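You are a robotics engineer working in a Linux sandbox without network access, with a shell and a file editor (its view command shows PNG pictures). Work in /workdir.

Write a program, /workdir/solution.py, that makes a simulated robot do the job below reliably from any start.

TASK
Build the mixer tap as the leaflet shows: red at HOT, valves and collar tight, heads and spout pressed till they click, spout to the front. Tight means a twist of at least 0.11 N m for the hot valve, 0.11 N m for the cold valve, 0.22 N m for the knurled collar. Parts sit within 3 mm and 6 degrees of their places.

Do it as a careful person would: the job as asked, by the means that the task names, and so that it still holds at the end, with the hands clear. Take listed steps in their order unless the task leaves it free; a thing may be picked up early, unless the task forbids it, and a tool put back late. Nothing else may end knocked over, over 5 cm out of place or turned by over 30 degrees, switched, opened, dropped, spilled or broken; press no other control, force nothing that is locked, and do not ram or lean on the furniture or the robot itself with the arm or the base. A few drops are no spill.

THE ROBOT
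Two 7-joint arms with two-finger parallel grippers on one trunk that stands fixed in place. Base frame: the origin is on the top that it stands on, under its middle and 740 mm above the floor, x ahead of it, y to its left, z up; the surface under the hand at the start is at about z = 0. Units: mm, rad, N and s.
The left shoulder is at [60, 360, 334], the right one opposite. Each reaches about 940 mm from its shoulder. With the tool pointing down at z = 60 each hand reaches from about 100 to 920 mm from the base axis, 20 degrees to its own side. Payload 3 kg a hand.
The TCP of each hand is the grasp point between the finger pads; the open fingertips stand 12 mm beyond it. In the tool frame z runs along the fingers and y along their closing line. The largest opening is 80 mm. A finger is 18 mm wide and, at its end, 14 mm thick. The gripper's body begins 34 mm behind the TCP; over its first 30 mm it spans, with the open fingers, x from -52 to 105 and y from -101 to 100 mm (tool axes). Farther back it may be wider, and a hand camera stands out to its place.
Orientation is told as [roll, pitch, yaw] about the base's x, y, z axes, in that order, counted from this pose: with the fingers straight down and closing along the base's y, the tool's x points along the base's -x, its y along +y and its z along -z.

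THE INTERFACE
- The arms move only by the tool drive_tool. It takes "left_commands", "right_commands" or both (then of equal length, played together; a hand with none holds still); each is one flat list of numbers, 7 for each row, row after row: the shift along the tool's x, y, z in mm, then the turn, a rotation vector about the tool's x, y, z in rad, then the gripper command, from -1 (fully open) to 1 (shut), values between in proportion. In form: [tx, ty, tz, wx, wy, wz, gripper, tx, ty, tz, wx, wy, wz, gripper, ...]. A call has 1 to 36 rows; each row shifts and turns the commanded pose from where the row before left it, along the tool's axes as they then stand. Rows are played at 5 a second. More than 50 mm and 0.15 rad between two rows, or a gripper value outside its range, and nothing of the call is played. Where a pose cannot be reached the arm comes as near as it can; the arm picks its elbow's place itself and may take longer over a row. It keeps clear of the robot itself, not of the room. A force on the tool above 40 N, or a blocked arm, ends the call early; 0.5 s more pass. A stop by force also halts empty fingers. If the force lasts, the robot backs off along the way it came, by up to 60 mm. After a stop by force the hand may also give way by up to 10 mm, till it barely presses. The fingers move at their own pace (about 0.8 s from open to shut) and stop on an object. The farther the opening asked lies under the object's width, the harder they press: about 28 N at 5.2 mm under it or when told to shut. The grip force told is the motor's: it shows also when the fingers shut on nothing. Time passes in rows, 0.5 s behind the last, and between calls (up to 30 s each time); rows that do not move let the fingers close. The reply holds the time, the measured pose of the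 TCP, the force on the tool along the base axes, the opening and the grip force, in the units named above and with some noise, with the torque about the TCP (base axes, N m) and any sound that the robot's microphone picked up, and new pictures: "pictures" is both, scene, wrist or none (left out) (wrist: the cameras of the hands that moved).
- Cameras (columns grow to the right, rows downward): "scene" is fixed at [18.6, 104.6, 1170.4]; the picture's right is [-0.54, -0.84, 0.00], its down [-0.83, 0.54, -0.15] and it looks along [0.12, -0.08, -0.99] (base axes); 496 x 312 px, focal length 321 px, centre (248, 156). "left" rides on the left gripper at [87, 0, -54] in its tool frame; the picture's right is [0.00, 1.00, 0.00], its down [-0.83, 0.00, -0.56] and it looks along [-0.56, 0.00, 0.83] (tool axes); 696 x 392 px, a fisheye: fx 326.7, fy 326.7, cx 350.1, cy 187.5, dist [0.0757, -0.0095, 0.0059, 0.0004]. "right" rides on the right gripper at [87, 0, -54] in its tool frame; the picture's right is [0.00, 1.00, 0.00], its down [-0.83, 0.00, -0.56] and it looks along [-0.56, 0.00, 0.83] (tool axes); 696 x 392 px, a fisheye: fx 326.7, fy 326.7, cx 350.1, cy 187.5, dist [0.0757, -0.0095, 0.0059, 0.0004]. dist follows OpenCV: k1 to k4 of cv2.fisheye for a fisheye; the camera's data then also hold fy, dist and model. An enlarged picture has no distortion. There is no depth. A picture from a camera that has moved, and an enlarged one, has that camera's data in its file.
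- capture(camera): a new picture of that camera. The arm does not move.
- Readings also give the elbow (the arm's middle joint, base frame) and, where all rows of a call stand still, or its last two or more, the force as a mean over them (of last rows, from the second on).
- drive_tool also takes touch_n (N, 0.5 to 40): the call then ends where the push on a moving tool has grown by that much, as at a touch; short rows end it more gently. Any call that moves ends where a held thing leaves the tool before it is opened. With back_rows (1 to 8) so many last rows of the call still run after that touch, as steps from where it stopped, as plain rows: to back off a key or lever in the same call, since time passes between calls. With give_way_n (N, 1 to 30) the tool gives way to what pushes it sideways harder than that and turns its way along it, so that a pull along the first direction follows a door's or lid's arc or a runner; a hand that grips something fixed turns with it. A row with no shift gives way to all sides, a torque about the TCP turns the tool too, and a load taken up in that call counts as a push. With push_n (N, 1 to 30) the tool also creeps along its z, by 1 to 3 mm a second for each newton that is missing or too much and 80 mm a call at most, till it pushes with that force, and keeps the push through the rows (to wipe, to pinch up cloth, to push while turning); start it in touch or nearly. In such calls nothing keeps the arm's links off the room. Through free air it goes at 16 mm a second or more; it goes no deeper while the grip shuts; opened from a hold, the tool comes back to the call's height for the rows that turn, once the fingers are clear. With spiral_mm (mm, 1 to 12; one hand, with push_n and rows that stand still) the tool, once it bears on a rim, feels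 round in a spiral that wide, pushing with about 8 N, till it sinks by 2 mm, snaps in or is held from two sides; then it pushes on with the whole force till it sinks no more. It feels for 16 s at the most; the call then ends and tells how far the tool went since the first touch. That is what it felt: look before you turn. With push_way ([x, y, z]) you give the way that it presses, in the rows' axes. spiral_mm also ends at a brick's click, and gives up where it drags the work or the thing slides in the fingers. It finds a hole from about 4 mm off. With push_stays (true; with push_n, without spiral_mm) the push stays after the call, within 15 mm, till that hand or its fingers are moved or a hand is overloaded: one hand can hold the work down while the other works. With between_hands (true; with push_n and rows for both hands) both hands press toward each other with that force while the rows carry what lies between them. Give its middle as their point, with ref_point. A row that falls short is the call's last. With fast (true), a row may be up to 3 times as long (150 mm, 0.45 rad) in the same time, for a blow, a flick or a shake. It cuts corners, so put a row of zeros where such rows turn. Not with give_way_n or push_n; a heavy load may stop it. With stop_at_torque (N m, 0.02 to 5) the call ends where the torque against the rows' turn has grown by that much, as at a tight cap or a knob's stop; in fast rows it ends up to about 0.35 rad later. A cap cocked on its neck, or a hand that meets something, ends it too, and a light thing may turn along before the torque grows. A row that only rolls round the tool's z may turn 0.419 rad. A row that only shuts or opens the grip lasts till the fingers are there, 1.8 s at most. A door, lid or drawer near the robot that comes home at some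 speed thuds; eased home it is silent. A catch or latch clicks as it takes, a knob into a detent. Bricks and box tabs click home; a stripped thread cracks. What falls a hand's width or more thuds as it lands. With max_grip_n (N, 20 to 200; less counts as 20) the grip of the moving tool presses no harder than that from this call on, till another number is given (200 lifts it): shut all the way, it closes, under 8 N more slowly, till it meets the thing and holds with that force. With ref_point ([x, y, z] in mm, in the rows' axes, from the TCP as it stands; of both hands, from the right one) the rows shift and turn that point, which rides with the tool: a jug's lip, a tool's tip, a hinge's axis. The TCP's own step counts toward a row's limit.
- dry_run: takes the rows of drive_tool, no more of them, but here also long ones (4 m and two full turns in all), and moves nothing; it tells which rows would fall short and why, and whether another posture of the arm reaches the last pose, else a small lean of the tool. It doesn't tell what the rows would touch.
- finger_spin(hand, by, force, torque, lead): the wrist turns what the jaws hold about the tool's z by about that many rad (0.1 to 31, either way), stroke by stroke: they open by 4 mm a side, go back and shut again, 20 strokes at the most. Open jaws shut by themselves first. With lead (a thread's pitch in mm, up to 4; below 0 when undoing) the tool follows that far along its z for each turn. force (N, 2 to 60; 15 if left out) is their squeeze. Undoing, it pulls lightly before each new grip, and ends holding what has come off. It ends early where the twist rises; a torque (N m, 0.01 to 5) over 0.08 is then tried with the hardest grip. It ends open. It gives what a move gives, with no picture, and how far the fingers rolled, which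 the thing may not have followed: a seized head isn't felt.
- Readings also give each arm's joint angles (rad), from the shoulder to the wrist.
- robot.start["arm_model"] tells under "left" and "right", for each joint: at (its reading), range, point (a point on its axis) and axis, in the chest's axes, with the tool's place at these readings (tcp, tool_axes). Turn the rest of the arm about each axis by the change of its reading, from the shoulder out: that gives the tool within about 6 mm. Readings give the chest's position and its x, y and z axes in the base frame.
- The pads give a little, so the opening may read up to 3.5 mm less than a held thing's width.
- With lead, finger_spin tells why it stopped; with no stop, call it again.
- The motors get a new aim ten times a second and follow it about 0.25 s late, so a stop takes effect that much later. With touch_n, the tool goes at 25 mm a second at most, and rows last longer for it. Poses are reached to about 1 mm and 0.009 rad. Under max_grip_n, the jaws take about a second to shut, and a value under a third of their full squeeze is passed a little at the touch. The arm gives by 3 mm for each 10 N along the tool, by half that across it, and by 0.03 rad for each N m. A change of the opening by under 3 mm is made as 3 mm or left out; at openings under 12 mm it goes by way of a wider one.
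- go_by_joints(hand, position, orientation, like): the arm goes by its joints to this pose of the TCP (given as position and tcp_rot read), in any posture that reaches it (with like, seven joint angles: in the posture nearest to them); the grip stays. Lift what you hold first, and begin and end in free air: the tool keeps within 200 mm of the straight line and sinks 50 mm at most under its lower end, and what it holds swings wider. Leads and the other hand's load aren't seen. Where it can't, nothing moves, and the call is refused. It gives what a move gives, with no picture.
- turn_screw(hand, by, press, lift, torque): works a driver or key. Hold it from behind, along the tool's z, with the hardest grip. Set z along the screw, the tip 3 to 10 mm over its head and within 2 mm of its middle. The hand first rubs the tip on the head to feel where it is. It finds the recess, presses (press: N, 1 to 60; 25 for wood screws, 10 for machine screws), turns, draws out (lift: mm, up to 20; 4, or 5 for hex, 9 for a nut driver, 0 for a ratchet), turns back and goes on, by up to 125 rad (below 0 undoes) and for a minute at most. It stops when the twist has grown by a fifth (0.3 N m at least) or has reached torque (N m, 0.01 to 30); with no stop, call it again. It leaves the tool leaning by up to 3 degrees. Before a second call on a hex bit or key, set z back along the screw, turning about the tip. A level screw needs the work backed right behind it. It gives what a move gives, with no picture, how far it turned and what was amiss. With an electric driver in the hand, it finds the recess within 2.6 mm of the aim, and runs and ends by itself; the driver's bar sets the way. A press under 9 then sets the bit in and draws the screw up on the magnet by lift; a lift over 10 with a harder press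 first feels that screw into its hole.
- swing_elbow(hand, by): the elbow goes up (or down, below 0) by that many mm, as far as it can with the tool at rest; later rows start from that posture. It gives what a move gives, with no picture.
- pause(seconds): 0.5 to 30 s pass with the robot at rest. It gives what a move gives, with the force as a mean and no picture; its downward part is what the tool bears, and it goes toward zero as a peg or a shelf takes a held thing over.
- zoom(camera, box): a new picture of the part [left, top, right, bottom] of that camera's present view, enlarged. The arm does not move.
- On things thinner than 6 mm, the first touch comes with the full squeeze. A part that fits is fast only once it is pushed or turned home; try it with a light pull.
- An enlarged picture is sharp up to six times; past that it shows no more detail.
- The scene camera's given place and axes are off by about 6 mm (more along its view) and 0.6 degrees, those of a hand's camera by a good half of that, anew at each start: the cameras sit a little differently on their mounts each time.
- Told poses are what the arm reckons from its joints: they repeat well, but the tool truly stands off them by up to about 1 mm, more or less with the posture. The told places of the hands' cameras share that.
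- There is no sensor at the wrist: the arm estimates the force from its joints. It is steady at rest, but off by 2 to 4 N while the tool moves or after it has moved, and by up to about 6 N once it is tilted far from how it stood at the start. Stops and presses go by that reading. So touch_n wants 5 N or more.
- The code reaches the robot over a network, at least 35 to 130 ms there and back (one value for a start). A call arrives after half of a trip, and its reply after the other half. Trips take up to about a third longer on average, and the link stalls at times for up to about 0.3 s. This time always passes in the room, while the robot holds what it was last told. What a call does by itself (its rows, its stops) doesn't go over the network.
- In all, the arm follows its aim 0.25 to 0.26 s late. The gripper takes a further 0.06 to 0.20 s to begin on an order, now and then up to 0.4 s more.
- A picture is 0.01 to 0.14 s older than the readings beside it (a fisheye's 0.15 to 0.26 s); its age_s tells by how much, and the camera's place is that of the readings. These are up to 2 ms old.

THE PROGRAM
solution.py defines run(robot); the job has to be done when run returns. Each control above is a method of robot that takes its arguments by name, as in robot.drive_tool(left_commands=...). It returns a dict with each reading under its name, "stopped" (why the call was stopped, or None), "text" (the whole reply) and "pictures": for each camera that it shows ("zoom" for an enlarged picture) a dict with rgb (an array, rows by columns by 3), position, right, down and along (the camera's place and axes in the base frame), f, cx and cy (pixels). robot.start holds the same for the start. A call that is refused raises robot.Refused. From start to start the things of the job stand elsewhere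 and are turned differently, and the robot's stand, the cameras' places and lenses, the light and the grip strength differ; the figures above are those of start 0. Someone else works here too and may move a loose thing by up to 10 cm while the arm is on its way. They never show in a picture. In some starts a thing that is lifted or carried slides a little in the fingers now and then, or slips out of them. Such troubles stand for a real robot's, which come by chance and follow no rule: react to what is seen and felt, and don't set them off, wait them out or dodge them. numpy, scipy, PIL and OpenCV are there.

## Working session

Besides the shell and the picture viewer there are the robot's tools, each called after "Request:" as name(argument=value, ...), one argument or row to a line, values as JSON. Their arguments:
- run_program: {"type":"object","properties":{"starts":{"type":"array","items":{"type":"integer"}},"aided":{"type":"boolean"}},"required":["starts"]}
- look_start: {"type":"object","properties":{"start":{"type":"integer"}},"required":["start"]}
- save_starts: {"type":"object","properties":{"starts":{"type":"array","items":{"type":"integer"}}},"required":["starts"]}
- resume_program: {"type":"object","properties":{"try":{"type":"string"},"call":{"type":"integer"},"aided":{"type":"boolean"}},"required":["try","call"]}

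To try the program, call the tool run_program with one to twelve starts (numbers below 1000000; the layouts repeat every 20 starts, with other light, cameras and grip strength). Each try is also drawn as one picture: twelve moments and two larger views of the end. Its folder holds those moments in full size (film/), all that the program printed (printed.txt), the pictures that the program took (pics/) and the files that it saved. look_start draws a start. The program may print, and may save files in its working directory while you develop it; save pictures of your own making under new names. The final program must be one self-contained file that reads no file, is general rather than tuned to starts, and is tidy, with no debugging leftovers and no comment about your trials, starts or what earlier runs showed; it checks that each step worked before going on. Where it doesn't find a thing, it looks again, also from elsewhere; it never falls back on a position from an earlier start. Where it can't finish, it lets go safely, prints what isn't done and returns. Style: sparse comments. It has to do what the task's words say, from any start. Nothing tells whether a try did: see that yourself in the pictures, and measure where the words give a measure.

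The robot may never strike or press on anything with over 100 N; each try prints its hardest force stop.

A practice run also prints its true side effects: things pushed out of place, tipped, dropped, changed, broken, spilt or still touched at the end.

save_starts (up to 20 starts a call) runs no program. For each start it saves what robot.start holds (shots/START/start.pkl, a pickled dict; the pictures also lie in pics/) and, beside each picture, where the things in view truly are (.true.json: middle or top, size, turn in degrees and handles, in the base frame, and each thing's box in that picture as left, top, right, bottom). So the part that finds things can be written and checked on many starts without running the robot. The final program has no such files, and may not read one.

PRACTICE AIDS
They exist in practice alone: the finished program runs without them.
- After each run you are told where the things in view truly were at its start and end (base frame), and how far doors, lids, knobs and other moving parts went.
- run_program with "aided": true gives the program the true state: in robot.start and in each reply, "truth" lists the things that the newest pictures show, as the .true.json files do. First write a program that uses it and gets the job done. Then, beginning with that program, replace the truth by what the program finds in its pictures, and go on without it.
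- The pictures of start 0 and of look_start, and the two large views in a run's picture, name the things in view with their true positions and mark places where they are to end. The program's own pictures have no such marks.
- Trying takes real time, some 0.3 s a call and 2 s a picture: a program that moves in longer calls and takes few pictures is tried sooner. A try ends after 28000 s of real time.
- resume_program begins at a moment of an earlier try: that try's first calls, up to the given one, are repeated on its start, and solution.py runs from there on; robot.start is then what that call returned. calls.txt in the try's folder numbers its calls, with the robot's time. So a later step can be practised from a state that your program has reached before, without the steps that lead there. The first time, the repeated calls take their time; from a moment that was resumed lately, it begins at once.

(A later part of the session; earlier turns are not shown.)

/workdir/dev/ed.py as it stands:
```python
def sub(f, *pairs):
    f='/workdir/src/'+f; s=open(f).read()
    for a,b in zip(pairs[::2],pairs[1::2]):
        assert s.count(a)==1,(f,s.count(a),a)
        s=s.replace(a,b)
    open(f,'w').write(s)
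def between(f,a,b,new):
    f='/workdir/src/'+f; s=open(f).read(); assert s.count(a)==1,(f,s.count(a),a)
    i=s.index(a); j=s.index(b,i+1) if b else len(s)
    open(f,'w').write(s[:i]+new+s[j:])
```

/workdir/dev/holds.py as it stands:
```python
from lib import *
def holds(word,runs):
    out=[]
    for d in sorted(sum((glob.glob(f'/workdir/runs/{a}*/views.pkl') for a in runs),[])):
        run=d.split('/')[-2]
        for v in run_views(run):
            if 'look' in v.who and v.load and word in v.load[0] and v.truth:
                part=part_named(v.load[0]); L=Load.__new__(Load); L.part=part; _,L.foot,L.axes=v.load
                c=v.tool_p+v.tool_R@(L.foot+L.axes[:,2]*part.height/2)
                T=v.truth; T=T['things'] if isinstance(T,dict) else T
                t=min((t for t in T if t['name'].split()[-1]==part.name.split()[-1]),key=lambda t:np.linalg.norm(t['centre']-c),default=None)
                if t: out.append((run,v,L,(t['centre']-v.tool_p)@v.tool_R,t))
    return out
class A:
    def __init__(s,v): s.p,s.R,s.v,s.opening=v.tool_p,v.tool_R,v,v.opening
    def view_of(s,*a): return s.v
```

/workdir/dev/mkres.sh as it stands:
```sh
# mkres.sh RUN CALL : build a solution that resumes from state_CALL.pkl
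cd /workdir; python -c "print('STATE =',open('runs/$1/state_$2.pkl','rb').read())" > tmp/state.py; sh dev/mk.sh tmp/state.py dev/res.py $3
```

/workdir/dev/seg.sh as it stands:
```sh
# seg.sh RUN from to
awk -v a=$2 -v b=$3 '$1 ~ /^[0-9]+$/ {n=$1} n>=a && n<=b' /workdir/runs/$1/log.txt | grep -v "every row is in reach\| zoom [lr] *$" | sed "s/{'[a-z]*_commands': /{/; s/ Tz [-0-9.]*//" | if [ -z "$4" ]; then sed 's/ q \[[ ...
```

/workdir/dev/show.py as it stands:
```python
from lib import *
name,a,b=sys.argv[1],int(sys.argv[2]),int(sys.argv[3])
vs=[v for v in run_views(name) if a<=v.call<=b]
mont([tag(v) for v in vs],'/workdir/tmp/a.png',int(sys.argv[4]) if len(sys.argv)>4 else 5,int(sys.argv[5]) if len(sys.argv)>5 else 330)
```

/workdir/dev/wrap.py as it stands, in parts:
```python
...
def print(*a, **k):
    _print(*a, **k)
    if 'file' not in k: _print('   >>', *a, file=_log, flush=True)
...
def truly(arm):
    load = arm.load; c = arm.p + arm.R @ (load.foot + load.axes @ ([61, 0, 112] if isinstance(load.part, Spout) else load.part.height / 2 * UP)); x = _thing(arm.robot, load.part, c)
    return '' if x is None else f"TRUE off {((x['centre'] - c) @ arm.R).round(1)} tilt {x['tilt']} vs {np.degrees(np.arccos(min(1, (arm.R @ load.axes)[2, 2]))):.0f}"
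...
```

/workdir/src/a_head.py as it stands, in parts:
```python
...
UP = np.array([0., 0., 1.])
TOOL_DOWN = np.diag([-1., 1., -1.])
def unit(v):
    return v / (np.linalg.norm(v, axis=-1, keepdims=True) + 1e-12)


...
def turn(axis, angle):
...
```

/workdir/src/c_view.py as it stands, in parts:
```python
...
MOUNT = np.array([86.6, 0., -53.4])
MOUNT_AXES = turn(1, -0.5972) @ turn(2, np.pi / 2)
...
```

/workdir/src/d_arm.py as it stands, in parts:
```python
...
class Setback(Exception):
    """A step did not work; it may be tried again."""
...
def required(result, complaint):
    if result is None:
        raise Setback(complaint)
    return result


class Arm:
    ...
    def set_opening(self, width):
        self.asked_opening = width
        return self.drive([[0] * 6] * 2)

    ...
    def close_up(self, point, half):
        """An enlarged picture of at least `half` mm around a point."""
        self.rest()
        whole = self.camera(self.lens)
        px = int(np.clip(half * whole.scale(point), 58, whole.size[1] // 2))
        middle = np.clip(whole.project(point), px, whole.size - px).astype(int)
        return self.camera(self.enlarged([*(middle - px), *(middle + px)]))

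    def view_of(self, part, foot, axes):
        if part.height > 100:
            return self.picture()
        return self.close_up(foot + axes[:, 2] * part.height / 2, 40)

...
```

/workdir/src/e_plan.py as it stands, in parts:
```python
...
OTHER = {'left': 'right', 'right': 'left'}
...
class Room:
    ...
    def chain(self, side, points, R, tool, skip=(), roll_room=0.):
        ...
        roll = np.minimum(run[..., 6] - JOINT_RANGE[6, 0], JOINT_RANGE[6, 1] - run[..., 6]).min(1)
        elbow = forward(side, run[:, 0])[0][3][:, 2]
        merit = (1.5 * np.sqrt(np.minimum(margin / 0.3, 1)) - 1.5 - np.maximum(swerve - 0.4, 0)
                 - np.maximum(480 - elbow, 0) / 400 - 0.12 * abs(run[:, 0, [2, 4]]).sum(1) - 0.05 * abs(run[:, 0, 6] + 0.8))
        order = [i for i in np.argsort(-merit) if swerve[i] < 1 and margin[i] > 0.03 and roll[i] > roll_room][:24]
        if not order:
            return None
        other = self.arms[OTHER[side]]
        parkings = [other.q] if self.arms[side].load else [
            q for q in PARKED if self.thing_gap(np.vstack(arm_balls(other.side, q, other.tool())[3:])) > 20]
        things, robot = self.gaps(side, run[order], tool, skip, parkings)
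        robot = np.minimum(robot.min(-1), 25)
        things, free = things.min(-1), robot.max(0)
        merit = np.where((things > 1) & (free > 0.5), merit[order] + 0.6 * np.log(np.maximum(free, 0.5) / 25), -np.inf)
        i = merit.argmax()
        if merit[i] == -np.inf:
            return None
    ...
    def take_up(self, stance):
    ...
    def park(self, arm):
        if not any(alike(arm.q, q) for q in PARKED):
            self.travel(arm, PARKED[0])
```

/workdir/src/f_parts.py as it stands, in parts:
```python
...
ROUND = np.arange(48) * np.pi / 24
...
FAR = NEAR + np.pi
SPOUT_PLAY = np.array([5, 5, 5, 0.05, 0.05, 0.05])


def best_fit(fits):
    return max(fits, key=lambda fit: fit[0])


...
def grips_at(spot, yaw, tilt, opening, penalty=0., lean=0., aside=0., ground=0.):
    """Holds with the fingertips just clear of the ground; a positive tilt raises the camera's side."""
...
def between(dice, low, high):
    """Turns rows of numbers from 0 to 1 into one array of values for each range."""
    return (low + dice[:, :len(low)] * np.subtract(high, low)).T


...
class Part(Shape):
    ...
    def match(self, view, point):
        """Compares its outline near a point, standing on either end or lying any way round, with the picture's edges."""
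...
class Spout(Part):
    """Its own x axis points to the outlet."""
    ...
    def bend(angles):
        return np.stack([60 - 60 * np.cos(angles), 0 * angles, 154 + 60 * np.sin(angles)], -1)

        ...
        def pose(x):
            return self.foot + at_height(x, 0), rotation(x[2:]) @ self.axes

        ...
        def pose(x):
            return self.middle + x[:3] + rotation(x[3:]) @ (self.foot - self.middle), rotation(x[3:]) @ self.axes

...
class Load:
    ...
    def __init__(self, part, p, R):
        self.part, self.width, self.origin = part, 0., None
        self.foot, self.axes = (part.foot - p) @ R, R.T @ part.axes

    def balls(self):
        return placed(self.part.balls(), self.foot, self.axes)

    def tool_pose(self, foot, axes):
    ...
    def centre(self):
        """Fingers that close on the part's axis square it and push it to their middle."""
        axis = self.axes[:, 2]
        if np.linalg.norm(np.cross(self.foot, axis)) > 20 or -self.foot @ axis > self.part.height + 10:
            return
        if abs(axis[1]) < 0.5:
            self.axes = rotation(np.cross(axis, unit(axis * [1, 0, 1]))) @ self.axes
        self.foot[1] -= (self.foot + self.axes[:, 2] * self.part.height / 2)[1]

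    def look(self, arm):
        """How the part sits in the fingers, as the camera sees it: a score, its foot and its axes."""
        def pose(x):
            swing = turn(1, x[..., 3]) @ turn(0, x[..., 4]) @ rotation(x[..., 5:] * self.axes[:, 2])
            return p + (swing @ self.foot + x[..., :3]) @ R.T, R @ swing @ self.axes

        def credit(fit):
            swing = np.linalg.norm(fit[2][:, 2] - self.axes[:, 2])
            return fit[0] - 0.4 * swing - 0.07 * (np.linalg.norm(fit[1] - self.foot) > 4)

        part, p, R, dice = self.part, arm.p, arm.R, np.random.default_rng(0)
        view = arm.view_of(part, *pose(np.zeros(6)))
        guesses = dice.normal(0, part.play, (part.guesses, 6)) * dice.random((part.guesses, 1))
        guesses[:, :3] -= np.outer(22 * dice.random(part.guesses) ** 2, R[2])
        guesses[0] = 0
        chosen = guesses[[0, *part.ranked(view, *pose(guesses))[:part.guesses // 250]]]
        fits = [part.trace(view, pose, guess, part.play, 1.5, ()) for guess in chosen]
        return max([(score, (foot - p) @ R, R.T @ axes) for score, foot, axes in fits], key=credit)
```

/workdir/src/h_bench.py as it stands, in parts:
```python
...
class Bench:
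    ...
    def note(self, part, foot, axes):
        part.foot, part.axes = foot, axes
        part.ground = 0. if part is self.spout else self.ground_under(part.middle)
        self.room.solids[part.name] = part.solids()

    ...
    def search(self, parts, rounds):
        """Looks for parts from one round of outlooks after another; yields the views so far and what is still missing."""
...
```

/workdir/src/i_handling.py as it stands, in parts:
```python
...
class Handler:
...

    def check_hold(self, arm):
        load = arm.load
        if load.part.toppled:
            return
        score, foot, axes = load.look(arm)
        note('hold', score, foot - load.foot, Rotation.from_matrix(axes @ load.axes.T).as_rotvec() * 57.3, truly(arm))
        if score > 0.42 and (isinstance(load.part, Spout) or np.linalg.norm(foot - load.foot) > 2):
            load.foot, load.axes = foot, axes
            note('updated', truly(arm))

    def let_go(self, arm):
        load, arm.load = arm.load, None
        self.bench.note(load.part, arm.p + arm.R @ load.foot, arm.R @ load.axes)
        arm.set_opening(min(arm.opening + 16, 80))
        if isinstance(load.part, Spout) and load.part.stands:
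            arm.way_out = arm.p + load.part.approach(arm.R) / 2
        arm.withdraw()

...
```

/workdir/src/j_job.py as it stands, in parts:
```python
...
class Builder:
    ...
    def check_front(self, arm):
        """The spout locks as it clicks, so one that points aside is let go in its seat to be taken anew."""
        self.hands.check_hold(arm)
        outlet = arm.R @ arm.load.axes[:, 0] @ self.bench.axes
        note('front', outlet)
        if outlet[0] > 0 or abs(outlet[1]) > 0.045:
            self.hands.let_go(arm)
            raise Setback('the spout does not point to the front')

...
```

View /workdir/tmp/a.png

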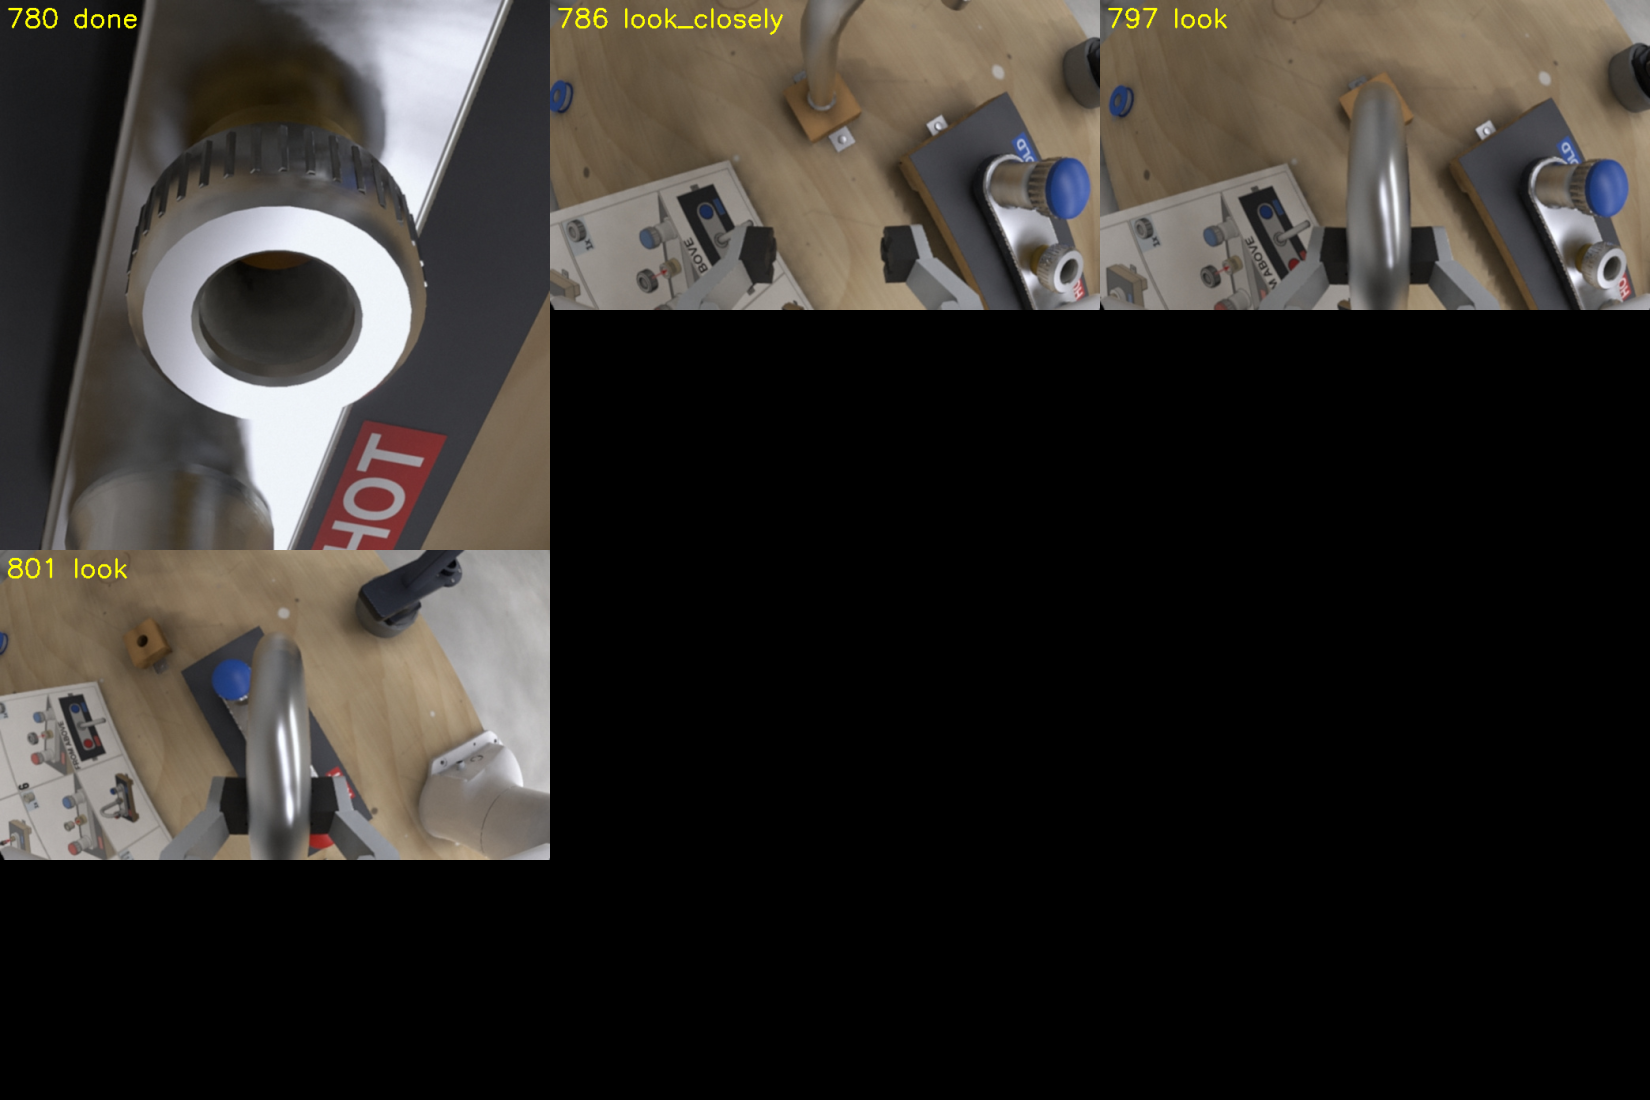

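```bash
cd /workdir && grep -h "SETBACK.*slipped" runs/0*_start*/log.txt | sort | uniq -c | sort -rn; grep -l "spout slipped" runs/0*/log.txt; python - <<'EOF'
import glob,re
for f in sorted(glob.glob('/workdir/runs/0[234]*_start*/log.txt')):
    cur=None
    for l in open(f):
        m=re.match(r'\s+# ===== (\w+)',l)
        if m: cur=m[1]
        if cur=='spout' and '# hold' in l:
            m=re.search(r'TRUE off \[([^\]]*)\]',l)
            if m and max(abs(float(x)) for x in m[1].split())>9: print(f.split('/')[3],l.strip()[:150]); break
EOF
cat dev/t_ms.py
```

```text
      8    # SETBACK the hot head slipped out of the fingers
      6    # SETBACK the hot valve slipped out of the fingers
      5    # SETBACK the hot shroud slipped out of the fingers
      5    # SETBACK the collar slipped out of the fingers
      4    # SETBACK the cold valve slipped out of the fingers
      4    # SETBACK the cold head slipped out of the fingers
      3    # SETBACK the spout slipped out of the fingers
      3    # SETBACK the cold shroud slipped out of the fingers
runs/025_start2/log.txt
runs/040_start4/log.txt
runs/045_start36/log.txt
040_start4 # hold 0.22 [ 0.57  3.95 -3.  ] [-2.9   0.2   0.54] TRUE off [ 2.4 82.1  5. ] tilt 91 vs 93
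045_start36 # hold 0.37 [-3.08 21.27 12.4 ] [-17.08   3.35   9.69] TRUE off [-49.9 -52.3  33.8] tilt 4 vs 3
from holds import *
from scipy.optimize import differential_evolution
import time
if not os.path.exists('../data/holds.pkl') or 'c' in sys.argv:
    out=[]
    for f in sorted(glob.glob('../runs/*/views.pkl')):
        run=f.split('/')[2]
        if run<'025': continue
        for d in pickle.load(open(f,'rb')):
            if d.get('load') and d.get('truth') and 'look' in d['who']:
                n,foot,axes=d['load']; c=d['tool_p']+d['tool_R']@foot
                t=d['truth']; t=t['things'] if isinstance(t,dict) else t; t=[x for x in t if x['name'].split()[-1]==n.split()[-1]]
                if t: out.append(dict(d,run=run,truth=min(t,key=lambda t:np.linalg.norm(t['centre']-c))))
    pickle.dump(out,open('../data/holds.pkl','wb'))
P=dict(mode='wide',rs=.05,ss=.05,rolls=[0],swivels=[-.2,-.1,0,.1,.2],reaches=(24,14,8),n=8000,k=30,jig=0,near=4,xz=4,y=1,tilt=.25,roll=.015,only=None,pop=30,it=40,s1=0.5,s2=1.6,faint=0.012,search=1.5,prior=0.03,strategy='rand1bin',rec=.9,mut=(.3,.7))
exec(os.environ.get('X',''))
def promising(self, view, pose, guesses, count):
    foot, axes = pose(guesses[0])
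    points, tangents, _ = self.marks((view.position - foot) @ axes)
    px = view.scale(foot + axes @ points.mean(0))
    edges = blur(edge_directions(blur(self.image(view), 0.1*px), P['faint']), P['s1']*px)
    uv=view.project(foot+points@axes.T); weights=1/(np.linalg.norm(uv[:,None]-uv,axis=-1)<P['near']*px).sum(1); weights/=weights.sum()
    feet, turns = pose(guesses)
    marks = feet[:, None] + points @ turns.mT
    uv = view.project(marks)
    along = unit(view.project(marks + 0.01 * tangents @ turns.mT) - uv) @ [1, 1j]
    return guesses[np.argsort((sample(edges, uv) @ [1, -1j] * along ** 2 * view.shows(uv)).real @ weights)[:count]]
def look(self, arm):
    def pose(x):
        swing = turn(1, x[..., 3]) @ turn(0, x[..., 4]) @ rotation(x[..., 5:6] * self.axes[:, 2])
        return arm.p + (swing @ self.foot + x[..., :3]) @ arm.R.T, arm.R @ swing @ self.axes
    view = asview(dict(arm.view_of().__dict__,rgb=arm.view_of().rgb)); part=self.part; spread=np.array([2,.5,2,.1,*([P['rs'],P['ss']] if isinstance(part,Spout) else [.01,.01])])
    fits=[]
    if P['mode']=='wide':
        image=part.image(view)
        for slide,roll,swivel in product((0,7,14,21),P['rolls'],P['swivels']):
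            x=np.r_[-slide*arm.R[2],0,roll,swivel]
            foot,axes=pose(x); points,tangents,_=part.marks((view.position-foot)@axes)
            def outline(x):
                foot,axes=pose(x); return [view.edge(foot+points@axes.T,tangents@axes.T)]
            x,_=fit_outline([image],outline,x,spread,P['reaches'],True)
            s,f,a=part.trace(view,pose,x,spread,1,()); fits.append((s-.07*(slide>0),f,a))
    else:
        r=np.random.default_rng(0); n=P['n']
        G=r.normal(0,1,(n,6))*r.uniform(0,1,(n,1))*([2,.5,2,.08,.08,.15] if isinstance(part,Spout) else [2,.5,2,.2,.01,0]); G[:,:3]-=np.outer(22*r.random(n)**2,arm.R[2]); G[0]=0
        for x in [G[0],*promising(part,view,pose,G,P['k'])]:
            s,f,a=part.trace(view,pose,x,spread,P['search'],()); fits.append((s-.07*(np.linalg.norm(x[:3])>4),f,a))
    score,foot,axes=best_fit(fits)
    return score, (foot - arm.p) @ arm.R, arm.R.T @ axes
rng=np.random.default_rng(1); ims=[]
for word in sys.argv[1].split(','):
    V=[LazyView(d) for d in pickle.load(open('../data/holds.pkl','rb')) if word in d['load'][0]]
    rows=[]; t0=time.time()
    def centre(part,f,a): return f+a@([59,0,114.4] if word=='spout' else part.height/2*UP)
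    part=part_named(V[0].load[0]); V=[v for v in V if np.linalg.norm(centre(part,*v.load[1:])-(v.truth['centre']-v.tool_p)@v.tool_R)<40]
    V.sort(key=lambda v:-np.linalg.norm(centre(part,*v.load[1:])-(v.truth['centre']-v.tool_p)@v.tool_R)); V=V[:12]+V[12::max(1,len(V)//25)]
    for v in [v for v in V if not P["only"] or (v.run,v.call) in P["only"]]:
        part=part_named(v.load[0]); L=Load.__new__(Load); L.part=part; _,L.foot,L.axes=v.load; c=(v.truth['centre']-v.tool_p)@v.tool_R
        r=[]
        if P['jig']:
            sw=turn(1,rng.normal(0,.04))@turn(0,rng.normal(0,.04)*(word=='spout'))@rotation(rng.normal(0,.06)*L.axes[:,2]); L.foot=sw@(L.foot+rng.uniform(0,13)*v.tool_R[2]); L.axes=sw@L.axes
        for fn in (Load.look,):
            s,f,a=fn(L,A(v)); r+=[s,np.linalg.norm(centre(part,f,a)-c),abs(np.degrees(np.arccos(np.clip((v.tool_R@a)[2,2],-1,1)))-v.truth['tilt'])]
        rows.append(r)
        if P["only"] or r[-3]<.5 or r[-2]>2.5+1.5*(word=='spout') or r[-1]>3:
            print('  ',v.run,v.call,np.array(r),'nominal off',np.linalg.norm(centre(part,L.foot,L.axes)-c).round(1)); ims.append(marked(v,part,v.tool_p+v.tool_R@f,v.tool_R@a))
    print(word,len(V),'mean',np.mean(rows,0),'%.1f s each'%((time.time()-t0)/len(V)))
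if ims: mont(ims[:12],'/workdir/tmp/a.png',*((3,560) if word=='spout' else (6,280)))
```

```bash
cd /workdir; for r in 025_start2 040_start4; do echo $r; grep -B4 "SETBACK the spout slipped" runs/$r/log.txt | cut -c1-170; done; cat dev/holds.py | head -20; cat dev/res.py; ls dev
```

```text
025_start2
745 line<withdraw<back_off drive r  1152.4 [381.3, -243.3, 150.7] [-0.026, 0.698, 1.012] F [-1.6, -1.6, -4.5] Tz 0.03 w 21.8 q [ 1.26  0.1  -0.74  2.5  -0.3   1.19 -0.32]
746 jump<travel<take_up go_by r  1153.4 [381.4, -238.5, 154.0] [-0.038, 0.7, 1.0] F [-1.4, -4.8, -0.8] Tz -0.14 w 21.7 q [ 1.26  0.1  -0.73  2.49 -0.3   1.21 -0.3 ] stopp
   # SETBACK the right arm was stopped on its way
748 jump<travel<take_up go_by r  1155.9 [382.4, -230.4, 159.0] [-0.059, 0.701, 0.974] F [-1.7, -0.9, -0.5] Tz -0.02 w 0.0 q [ 1.26  0.1  -0.72  2.47 -0.29  1.23 -0.28] st
   # SETBACK the spout slipped out of the fingers
040_start4
785 jump<travel<put_back go_by l  1313.9 [158.9, -13.2, 259.0] [-0.66, 0.716, 1.492] F [-0.8, 2.3, -4.5] Tz -0.01 w 22.4 q [ 0.48 -0.73  0.82  2.83 -1.94 -0.03 -1.19]
786 jump<travel<put_back go_by l  REFUSED it found no way there; nothing moved [ 0.53 -0.16  0.89  2.66 -1.    0.61 -1.1 ]
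786 jump<travel<put_back go_by l  1317.8 [183.7, -111.7, 321.1] [0.098, 0.95, 2.499] F [-2.6, 2.2, -5.8] Tz 0.15 w 22.4 q [ 0.54 -0.46  0.73  2.63 -1.42  0.17 -1.14]
787 jump<travel<put_back go_by l  1320.3 [227.8, -206.1, 258.6] [0.445, 0.113, -2.775] F [-0.5, 1.7, -2.6] Tz 0.01 w 0.0 q [ 0.7   0.1   0.57  2.31 -0.54  0.35 -1.07] the
   # SETBACK the spout slipped out of the fingers
from lib import *
def holds(word,runs):
    out=[]
    for d in sorted(sum((glob.glob(f'/workdir/runs/{a}*/views.pkl') for a in runs),[])):
        run=d.split('/')[-2]
        for v in run_views(run):
            if 'look' in v.who and v.load and word in v.load[0] and v.truth:
                part=part_named(v.load[0]); L=Load.__new__(Load); L.part=part; _,L.foot,L.axes=v.load
                c=v.tool_p+v.tool_R@(L.foot+L.axes[:,2]*part.height/2)
                T=v.truth; T=T['things'] if isinstance(T,dict) else T
                t=min((t for t in T if t['name'].split()[-1]==part.name.split()[-1]),key=lambda t:np.linalg.norm(t['centre']-c),default=None)
                if t: out.append((run,v,L,(t['centre']-v.tool_p)@v.tool_R,t))
    return out
class A:
    def __init__(s,v): s.p,s.R,s.v,s.opening=v.tool_p,v.tool_R,v,v.opening
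    def view_of(s,*a): return s.v

def _resumed_build(self):
    import pickle
    st = pickle.loads(STATE)
    parts = {p.name: p for p in self.undone}
    for n, (f, a) in st['parts'].items(): parts[n].foot, parts[n].axes = f, a
    for arm in self.arms: arm.mount, arm.mount_axes = st['mounts'][arm.side]
    self.room.solids = {k: [Solid(*s) for s in v] for k, v in st['solids'].items()}
    b = self.bench; b.centre, b.axes, b.block = st['bench']; b.bare = np.kron(st['bare'], np.ones((20, 20), bool))[:GRID.shape[0], :GRID.shape[1]]
    b.loose = [parts[n] for n in st['loose']]; self.undone = [parts[n] for n in st['undone']]
    for part in list(self.undone): self.persist(self.fit, part)
Builder.build = _resumed_build
_init = Builder.__init__
def _resumed_init(self, robot):
    robot.start['pictures'] = {s: robot.robot.capture(camera=s)['pictures'][s] for s in OTHER}; robot.n += 2
    _init(self, robot)
Builder.__init__ = _resumed_init
ba.pkl
ba.py
base.py
e1.py
e2.py
e3.py
e4.py
e5.py
ed.py
exp_lib.py
fake.py
fing.py
guard.py
holds.py
kin.py
lg.py
lg.sh
lib.py
meas.py
mk.sh
mkres.sh
mont.py
notes.py
res.py
s1.py
seg.sh
segs.npy
show.py
sm.py
t_chg.py
t_chg2.py
t_d3.py
t_de.py
t_drag.py
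t_drag2.py
t_drop0.py
t_fall.py
t_hold.py
t_ident.py
t_leaf.py
t_look.py
t_mount.py
t_ms.py
t_plan.py
t_prof.py
t_push.py
t_rec.py
t_ref.py
t_seat.py
t_shape.py
t_shape2.py
t_sp.py
t_sph.py
t_sph2.py
t_surv.py
t_top.py
t_way.py
t_ways.py
t_why.py
wrap.py
x1.py
x2.py
x3.py
x4.py
x5.py
x6.py
x7.py
x8.py
```

```bash
cd /workdir && python - <<'EOF'
import glob,re,numpy as np
S=[]
for f in sorted(glob.glob('/workdir/runs/04[1-5]*_start*/log.txt')):
    cur=None
    for l in open(f):
        m=re.match(r'\s+# look (\w+)',l)
        if m: cur=m[1]
        if cur=='spout' and '# hold' in l: S.append(float(l.split()[2]))
print(len(S),np.sort(S)[:20],np.median(S))
EOF
ls runs/045_start36/*.pkl | tr '\n' ' '; sed -n '1,110p' src/c_view.py
```

```text
170 [0.01 0.01 0.37 0.39 0.61 0.64 0.64 0.65 0.65 0.65 0.65 0.65 0.65 0.66
 0.66 0.66 0.67 0.67 0.67 0.68] 0.79
runs/045_start36/state_105.pkl runs/045_start36/state_269.pkl runs/045_start36/state_422.pkl runs/045_start36/state_456.pkl runs/045_start36/state_486.pkl runs/045_start36/state_489.pkl runs/045_start36/state_510.pkl runs/045_start36/state_555.pkl runs/045_start36/state_590.pkl runs/045_start36/state_639.pkl runs/045_start36/state_781.pkl runs/045_start36/state_819.pkl runs/045_start36/state_848.pkl runs/045_start36/views.pkl 

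# ---------------------------------------------------------------- pictures

MOUNT = np.array([86.6, 0., -53.4])
MOUNT_AXES = turn(1, -0.5972) @ turn(2, np.pi / 2)
# Edges of the finger on the tool's +y side, y counted from its pad; the first six outline the dark pad.
FINGER_EDGES = np.array([
    [8.86, 9.45, 7.50, 9.04, 9.40, -5.60], [8.67, 8.00, -6.06, -8.69, 7.98, -6.07],
    [-8.23, 7.97, -5.93, -8.09, 0.09, -5.79], [-8.63, 0.01, -5.80, -8.52, -0.10, 0.64],
    [-9.09, -0.10, 5.49, -7.39, 0.01, 11.01], [7.76, -0.43, 10.35, 8.50, 9.00, 9.96],
    [9.17, 15.63, -6.27, 10.55, 25.21, -22.74], [-9.82, 15.13, -18.56, -8.78, 8.06, -6.28],
    [8.79, 12.27, -23.22, 0.77, 12.08, -23.34], [9.09, 14.13, 8.97, 9.01, 14.29, -5.95]]).reshape(-1, 2, 3)


class View:
    """A picture and the camera that took it."""

    def __init__(self, picture, position, axes):
        self.rgb = np.asarray(picture['rgb'], np.float32)
        self.position, self.axes = position, axes
        self.f, self.dist = picture['f'], picture.get('dist')
        self.centre = np.array([picture['cx'], picture['cy']]) - 0.5
        self.size = np.array(self.rgb.shape[1::-1])

    def bend(self, angle):
        return 1 + sum(k * angle ** (2 * i + 2) for i, k in enumerate(self.dist))

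    def project(self, points):
        p = (np.asarray(points, float) - self.position) @ self.axes
        if self.dist is None:
            return self.centre + self.f * p[..., :2] / np.maximum(p[..., 2:], 1e-3)
        r = np.linalg.norm(p[..., :2], axis=-1, keepdims=True) + 1e-9
        angle = np.arctan2(r, p[..., 2:])
        return self.centre + self.f * angle * self.bend(angle) * p[..., :2] / r

    def ray(self, pixels):
        xy = (np.asarray(pixels, float) - self.centre) / self.f
        r = np.linalg.norm(xy, axis=-1, keepdims=True) + 1e-9
        angle = np.arctan(r)
        if self.dist is not None:
            for _ in range(12):
                angle = r / self.bend(angle)
        return np.concatenate([np.sin(angle) * xy / r, np.cos(angle)], -1) @ self.axes.T

    def on_level(self, pixels, z):
        d = self.ray(pixels)
        return self.position + d * (z - self.position[2]) / np.minimum(d[..., 2:], -1e-3)

    def shows(self, pixels, border=2):
        return ((pixels >= border) & (pixels <= self.size - 1 - border)).all(-1)

    def scale(self, point):
        d = point - self.position
        return self.f / (np.linalg.norm(d) if self.dist is not None else max(d @ self.axes[:, 2], 1.))

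    def edge(self, points, tangents):
        """Pixels of edge points, and unit normals toward the right of the tangents."""
        uv = self.project(points)
        d = unit(self.project(points + 0.01 * tangents) - uv)
        return uv, d[..., ::-1] * [-1, 1]

    def brightness(self):
        return np.log(self.rgb.mean(2) + 12)

    def shades(self):
        """Whiteness, and the two hues that tell the parts from wood and from each other."""
        return np.dstack([self.tint('white'), 1.5 * self.tint('blue'), self.tint('red')])

    def tint(self, colour):
        weights = {'red': [1, -2, 1], 'blue': [-1, 0, 1], 'brass': [0, 1, -1], 'white': [0, 0, 1]}[colour]
        return np.log(self.rgb + 12) @ np.float32(weights)


class Patch:
    """A square cut from a view around a point, `half` mm to each side, with `px` pixels to the mm."""

    def __init__(self, view, point, half, px):
        self.view, self.zoom, self.shape = view, px / view.scale(point), (int(2 * half * px),) * 2
        self.offset = half * px - self.zoom * view.project(point)

    def cut(self, image):
        frame = np.column_stack([self.zoom * np.eye(2), self.offset])
        return cv2.warpAffine(blur(image, 0.45 / self.zoom), frame, self.shape, borderMode=cv2.BORDER_REPLICATE)

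    def drawn(self, foot, axes, pieces):
        """A drawing of a turned thing from its pieces (paint, *rings), the nearer ones covering the others."""
        canvas = np.zeros(self.shape + (2,), np.float32)
        level = (self.view.position - foot) @ axes[:, 2]
        for paint, *rings in sorted(pieces, key=lambda piece: min(level - piece[1][0], piece[-1][0] - level)):
            rims = np.vstack([radius * heading(ROUND) + z * UP for z, radius in rings])
            corners = np.clip(self.view.project(foot + rims @ axes.T) * self.zoom + self.offset, -2000, 2000)
            cv2.fillConvexPoly(canvas, cv2.convexHull(np.int32(corners * 16)), paint, shift=4)
        return canvas


def sample(image, uv):
    rows = np.float32(uv).reshape(-1, uv.shape[-2], 2)
    return cv2.remap(image, rows, None, cv2.INTER_LINEAR, borderMode=cv2.BORDER_REPLICATE).reshape(uv.shape[:-1] + (-1,))


def blur(image, sigma):
    return cv2.GaussianBlur(image, (0, 0), sigma)


def edge_directions(image, faint):
    """Each pixel's edge direction as a doubled angle, fading out below the slope `faint`."""
    image = blur(image, 1.2)
    slope = np.atleast_3d(cv2.Sobel(image, -1, 1, 0) + 1j * cv2.Sobel(image, -1, 0, 1)) / 8
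    doubled = (slope ** 2).sum(-1) / ((abs(slope) ** 2).sum(-1) + faint ** 2)
```

```bash
cd /workdir/dev && python - <<'EOF'
from ed import *
sub('f_parts.py',
'''        self.foot, self.axes = (part.foot - p) @ R, R.T @ part.axes

''','''        self.foot, self.axes = (part.foot - p) @ R, R.T @ part.axes

    off_axis = property(lambda self: np.linalg.norm(np.cross(self.foot, self.axes[:, 2])) > 20)

''',
'''        if np.linalg.norm(np.cross(self.foot, axis)) > 20 or -self.foot''','''        if self.off_axis or -self.foot''',
'''    def look(self, arm):
        """How the part sits in the fingers, as the camera sees it: a score, its foot and its axes."""
''','''    def hung(self, R):
        """The spout as it hangs once it has slid through to the top of its bend."""
        hung, y, z = copy(self), [0, np.sign(self.axes[1, 1]), 0], unit(R[2] * [1, 0, 1])
        hung.axes = np.column_stack([np.cross(y, z), y, z])
        hung.foot = -hung.axes @ Spout.bend(np.array(1.35))
        return hung

    def look(self, arm, view, play):
        """How the part sits in the fingers, as a camera sees it: a score, its foot and its axes."""
''',
'''        view = arm.view_of(part, *pose(np.zeros(6)))
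        guesses = dice.normal(0, part.play, (part.guesses, 6))''','''        guesses = dice.normal(0, play, (part.guesses, 6))''',
'''SPOUT_PLAY = np.array([5, 5, 5, 0.05, 0.05, 0.05])
''','''SPOUT_PLAY = np.array([5, 5, 5, 0.05, 0.05, 0.05])
HUNG_PLAY = np.array([22, 0.5, 22, 0.2, 0.03, 0.1])
''')
between('i_handling.py','    def check_hold(self, arm):','    def let_go','''    def look_from_aside(self, arm):
        """A spout that hangs by its bend hides itself from the hand's own camera, so the other hand looks."""
        load, other, middle = arm.load, self.room.arms[OTHER[arm.side]], arm.p - 95 * UP
        yaws, tilts = ROUND.repeat(2), np.resize([-0.5, -0.25], 2 * len(ROUND))
        tools = turn(2, yaws) @ TOOL_DOWN @ turn(1, tilts)
        sights = tools @ MOUNT_AXES[:, 2]
        grips = grips_at(middle - 340 * sights - tools @ MOUNT, yaws, tilts, 80, 5 - 5 * abs(sights @ arm.R[:, 1]))
        stance = required(self.room.stance([other], grips, 0 * UP), 'no view of the held spout')
        self.room.take_up(stance)
        other.set_opening(80)
        view = other.close_up(middle, 140)
        self.room.park(other)
        return best_fit([load.look(arm, view, load.part.play), load.hung(arm.R).look(arm, view, HUNG_PLAY)])

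    def check_hold(self, arm):
        load, part = arm.load, arm.load.part
        if part.toppled:
            return
        score, foot, axes = load.look(arm, arm.view_of(part, arm.p + arm.R @ load.foot, arm.R @ load.axes), part.play)
        note('hold', score, foot - load.foot, Rotation.from_matrix(axes @ load.axes.T).as_rotvec() * 57.3, truly(arm))
        if isinstance(part, Spout) and (score < 0.55 or load.off_axis and abs(load.axes[1, 1]) > 0.9):
            score, foot, axes = self.look_from_aside(arm)
            note('aside', score, foot - load.foot, Rotation.from_matrix(axes @ load.axes.T).as_rotvec() * 57.3)
        if score > 0.42 and (isinstance(part, Spout) or np.linalg.norm(foot - load.foot) > 2):
            load.foot, load.axes = foot, axes
            note('updated', truly(arm))

''')
sub('e_plan.py','parkings = [other.q] if self.arms[side].load else [','parkings = [other.q] if self.arms[side].load or other.load else [')
sub('j_job.py','''        """The spout locks as it clicks, so one that points aside is let go in its seat to be taken anew."""''',
'''        """The spout locks as it clicks, so one that points aside or is badly held is let go in its seat to be taken anew."""''',
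'''        if outlet[0] > 0 or abs(outlet[1]) > 0.045:
            self.hands.let_go(arm)
            raise Setback('the spout does not point to the front')''','''        if outlet[0] > 0 or abs(outlet[1]) > 0.045 or arm.load.off_axis:
            self.hands.let_go(arm)
            raise Setback('the spout needs a new grip')''')
EOF
cd /workdir; sh dev/mkres.sh 045_start36 781
```

```text
(no output)
```

Request:
resume_program(
  try="045_start36",
  call=781,
  aided=true,
)

```text
start 36: the program ran to its end; ended at 1389 s after 86 calls; force stops 0; side effects: none; picture: runs/046_start36/film.png
truly, at the start (base frame, mm): valve shroud middle [80.0, 134.0, 22.0], turned -34.0 degrees; valve shroud middle [464.0, 243.0, 22.0], turned 94.0 degrees; spout bush middle [370.0, 232.0, 13.0], turned -101.0 degrees; hot valve middle [413.0, 551.0, 11.0], turned 21.0 degrees; hot tap head middle [358.0, -241.0, 16.0], turned -118.0 degrees; cold valve middle [315.0, 363.0, 33.0], turned -90.0 degrees; cold tap head middle [105.0, -190.0, 16.0], turned -130.0 degrees; knurled collar middle [114.0, -97.0, 10.0], turned -105.0 degrees; swan neck spout middle [317.0, -150.0, 115.0], turned -90.0 degrees; leaflet middle [605.0, 54.0, 133.0], turned -91.0 degrees; thread tape reel middle [740.0, -410.0, 8.0], turned -90.0 degrees
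truly, at the end (base frame, mm): valve shroud middle [275.0, 189.0, 104.0], turned -49.0 degrees; valve shroud middle [275.0, 10.0, 104.0], turned 83.0 degrees; hot tap head middle [275.0, 190.0, 143.0], turned -136.0 degrees; cold tap head middle [275.0, 10.0, 143.0], turned -160.0 degrees; knurled collar middle [275.0, 100.0, 109.0], turned 32.0 degrees; swan neck spout middle [216.0, 100.0, 195.0], turned -90.0 degrees
```

```bash
cd /workdir && W=190 sh dev/seg.sh 046_start36 14 90 | grep -v "zoom\|captu\|jump\|settle\|in_reach" | uniq | head -60; python dev/show.py 046_start36 14 90 6 280
```

```text
14 line<ease_out<lift drive r {20, 'touch_n': 18, 'give_way_n': 2} 1240.0 [375.1, -149.7, 188.3] [-0.075, 0.71, 0.992] F [-1.6, -1.8, -4.3] w 22.1
15 line<reach<lift drive r {6, 'touch_n': 20} 1241.8 [375.2, -149.2, 209.1] [-0.075, 0.709, 0.991] F [-0.2, -2.2, -6.0] w 22.1
16 line<withdraw<take drive r  1245.1 [426.4, -55.1, 218.6] [-0.082, 0.714, 0.984] F [-3.2, -6.3, 24.1] w 21.8
   # hold 0.35 [ 6.81 13.7   6.52] [-18.94   5.23  15.92] TRUE off [-58.  -54.9  38.9] tilt 7 vs 4
22 set_opening<look_from_aside<check_hold drive l  1259.7 [231.9, -3.3, 273.2] [-0.002, -0.503, -0.263] F [0.9, -0.5, 1.9] w 79.7
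   # aside 0.82 [-76.76  -3.79  31.32] [ 37.55   4.93 -46.84]
   # updated TRUE off [-0.8  0.2 -3.3] tilt 7 vs 7
   # hold 0.62 [  7.38 -12.9   17.89] [2.09 4.37 2.6 ] TRUE off [ 1.7 -1.2  2.5] tilt 4 vs 0
33 set_opening<look_from_aside<check_hold drive l  1283.2 [218.1, 300.7, 436.7] [0.0, -0.503, -1.571] F [1.5, -0.7, 1.8] w 79.7
   # aside 0.76 [ 6.27 -1.77 12.21] [0.24 3.49 0.03]
   # updated TRUE off [-0.8  0.4 -2.7] tilt 4 vs 4
38 line<reach<descend drive r  1295.1 [216.7, 99.9, 385.0] [0.026, 0.56, 0.009] F [1.1, -1.8, -4.6] w 21.8
40 line<descend<lower drive r {9, 'touch_n': 10} 1297.5 [216.9, 102.1, 343.6] [0.025, 0.553, 0.019] F [0.3, -1.8, -3.4] w 21.8
42 line<lower<insert drive r {24, 'touch_n': 6} 1303.6 [215.7, 101.4, 300.6] [0.024, 0.552, 0.019] F [1.0, -2.4, -2.8] w 21.8 stopped in row 24 (right hand): the force on the tool changed by
   # short [-1.41  0.65  1.  ]
   # hold 0.57 [ -6.38 -11.87   6.42] [ 2.24 -1.52  2.41] TRUE off [-1.3 -0.6 -2.8] tilt 0 vs 0
47 set_opening<look_from_aside<check_hold drive l  1310.0 [268.4, 295.4, 355.5] [0.0, -0.496, -1.836] F [0.8, -1.8, -0.5] w 79.7
   # aside 0.74 [-0.21 -0.87  0.  ] [-0.14 -0.2  -0.14]
   # updated TRUE off [-1.   0.5 -3.2] tilt 0 vs 0
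   # front [-1. -0. -0.]
52 set_opening<let_go<check_front drive r  1322.7 [216.9, 101.3, 300.8] [0.028, 0.559, 0.019] F [0.6, -2.5, -0.4] w 37.9
53 line<withdraw<let_go drive r  1324.6 [261.9, 99.7, 325.7] [0.028, 0.557, 0.019] F [-0.3, -1.4, -2.5] w 37.9
   # SETBACK the spout needs a new grip
   # ===== spout -0.14
54 set_opening<come_over<take drive l  1326.0 [391.3, 360.1, 738.6] [0.103, -0.099, -0.806] F [-0.9, -1.4, -0.2] w 43.7
   # look spout 0.64 [274.42 100.27  82.08] [-0.45 -0.04  0.  ] [-1.    0.   -0.03] [-0.03 -0.01  1.  ]
60 line<reach<descend drive l  1334.3 [324.8, 3.7, 273.9] [0.031, 0.698, -1.033] F [-1.7, -1.4, -0.1] w 43.7
62 line<descend<take drive l {24, 'touch_n': 10} 1339.6 [271.0, 99.1, 227.7] [0.04, 0.691, -1.028] F [-0.9, -1.1, 1.7] w 43.7
63 set_opening<take<fetch drive l  1341.0 [271.2, 99.5, 227.7] [0.039, 0.691, -1.028] F [-1.8, -1.4, 2.2] w 21.8
64 line<ease_out<lift drive l  1341.7 [272.4, 99.4, 227.7] [0.029, 0.696, -1.033] F [-3.1, -1.0, 3.2] w 21.8
65 line<ease_out<lift drive l {20, 'touch_n': 18, 'give_way_n': 2} 1346.3 [271.0, 100.2, 267.4] [0.038, 0.686, -1.028] F [-0.6, -1.6, -0.8] w 21.8
66 line<reach<lift drive l {6, 'touch_n': 20} 1348.0 [270.2, 99.8, 287.8] [0.038, 0.684, -1.028] F [-1.6, -2.9, -2.9] w 21.8
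67 line<withdraw<take drive l  1351.3 [325.0, 3.8, 286.7] [0.038, 0.688, -1.028] F [-0.4, -0.7, -2.7] w 21.8
   # hold 0.83 [-0.34 -0.25 -0.42] [ 0.32 -0.44 -0.24] TRUE off [ 0.6  1.7 -2.5] tilt 2 vs 2
   # updated TRUE off [ 0.7  1.9 -2.6] tilt 2 vs 2
   # hold 0.73 [ 0.25  0.34 -0.1 ] [ 0.16 -0.05 -0.32] TRUE off [ 0.4  1.5 -1.8] tilt 0 vs 0
   # updated TRUE off [ 0.4  1.5 -1.7] tilt 0 vs 0
74 line<reach<descend drive l  1364.7 [275.3, 98.1, 312.9] [-0.003, 0.709, -1.073] F [-1.7, -1.0, -1.2] w 21.8
76 line<descend<lower drive l {9, 'touch_n': 10} 1367.1 [275.0, 99.3, 269.9] [-0.003, 0.711, -1.074] F [-1.1, -1.5, -0.9] w 21.8
77 line<lower<insert drive l {23, 'touch_n': 6} 1372.4 [274.6, 99.5, 227.7] [0.001, 0.709, -1.061] F [-1.3, -1.0, 0.2] w 21.8 stopped in row 23 (left hand): the force on the tool changed by 
   # short [-0.62  0.5   1.39]
   # hold 0.79 [-0.7  -0.15 -0.27] [-0.06 -0.21  0.08] TRUE off [ 0.3  1.5 -1.9] tilt 0 vs 0
   # updated TRUE off [ 0.7  1.6 -2. ] tilt 0 vs 0
   # front [-1. -0. -0.]
80 push_down<insert<_resumed_build drive l {10, 'push_n': 30, 'push_way': [-0.65, -0.0, 0.76], 'give_way_n': 3} 1379.3 [275.5, 99.1, 222.8] [-0.004, 0.708, -1.066] F [-0.7, -0.4, 23.9] w 21.
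81 set_opening<let_go<insert drive l  1380.9 [275.5, 99.2, 222.8] [-0.005, 0.71, -1.066] F [-1.2, -0.5, 0.2] w 37.9
82 line<withdraw<let_go drive l  1383.0 [300.8, 53.0, 237.1] [-0.005, 0.71, -1.066] F [-1.4, -1.2, 1.5] w 37.9
   # DONE spout [274.87  99.2   77.24] ([216.0, 100.0, 195.0], -90.0, 0, [82.0, 308.0])
   # cpu 41.25
```

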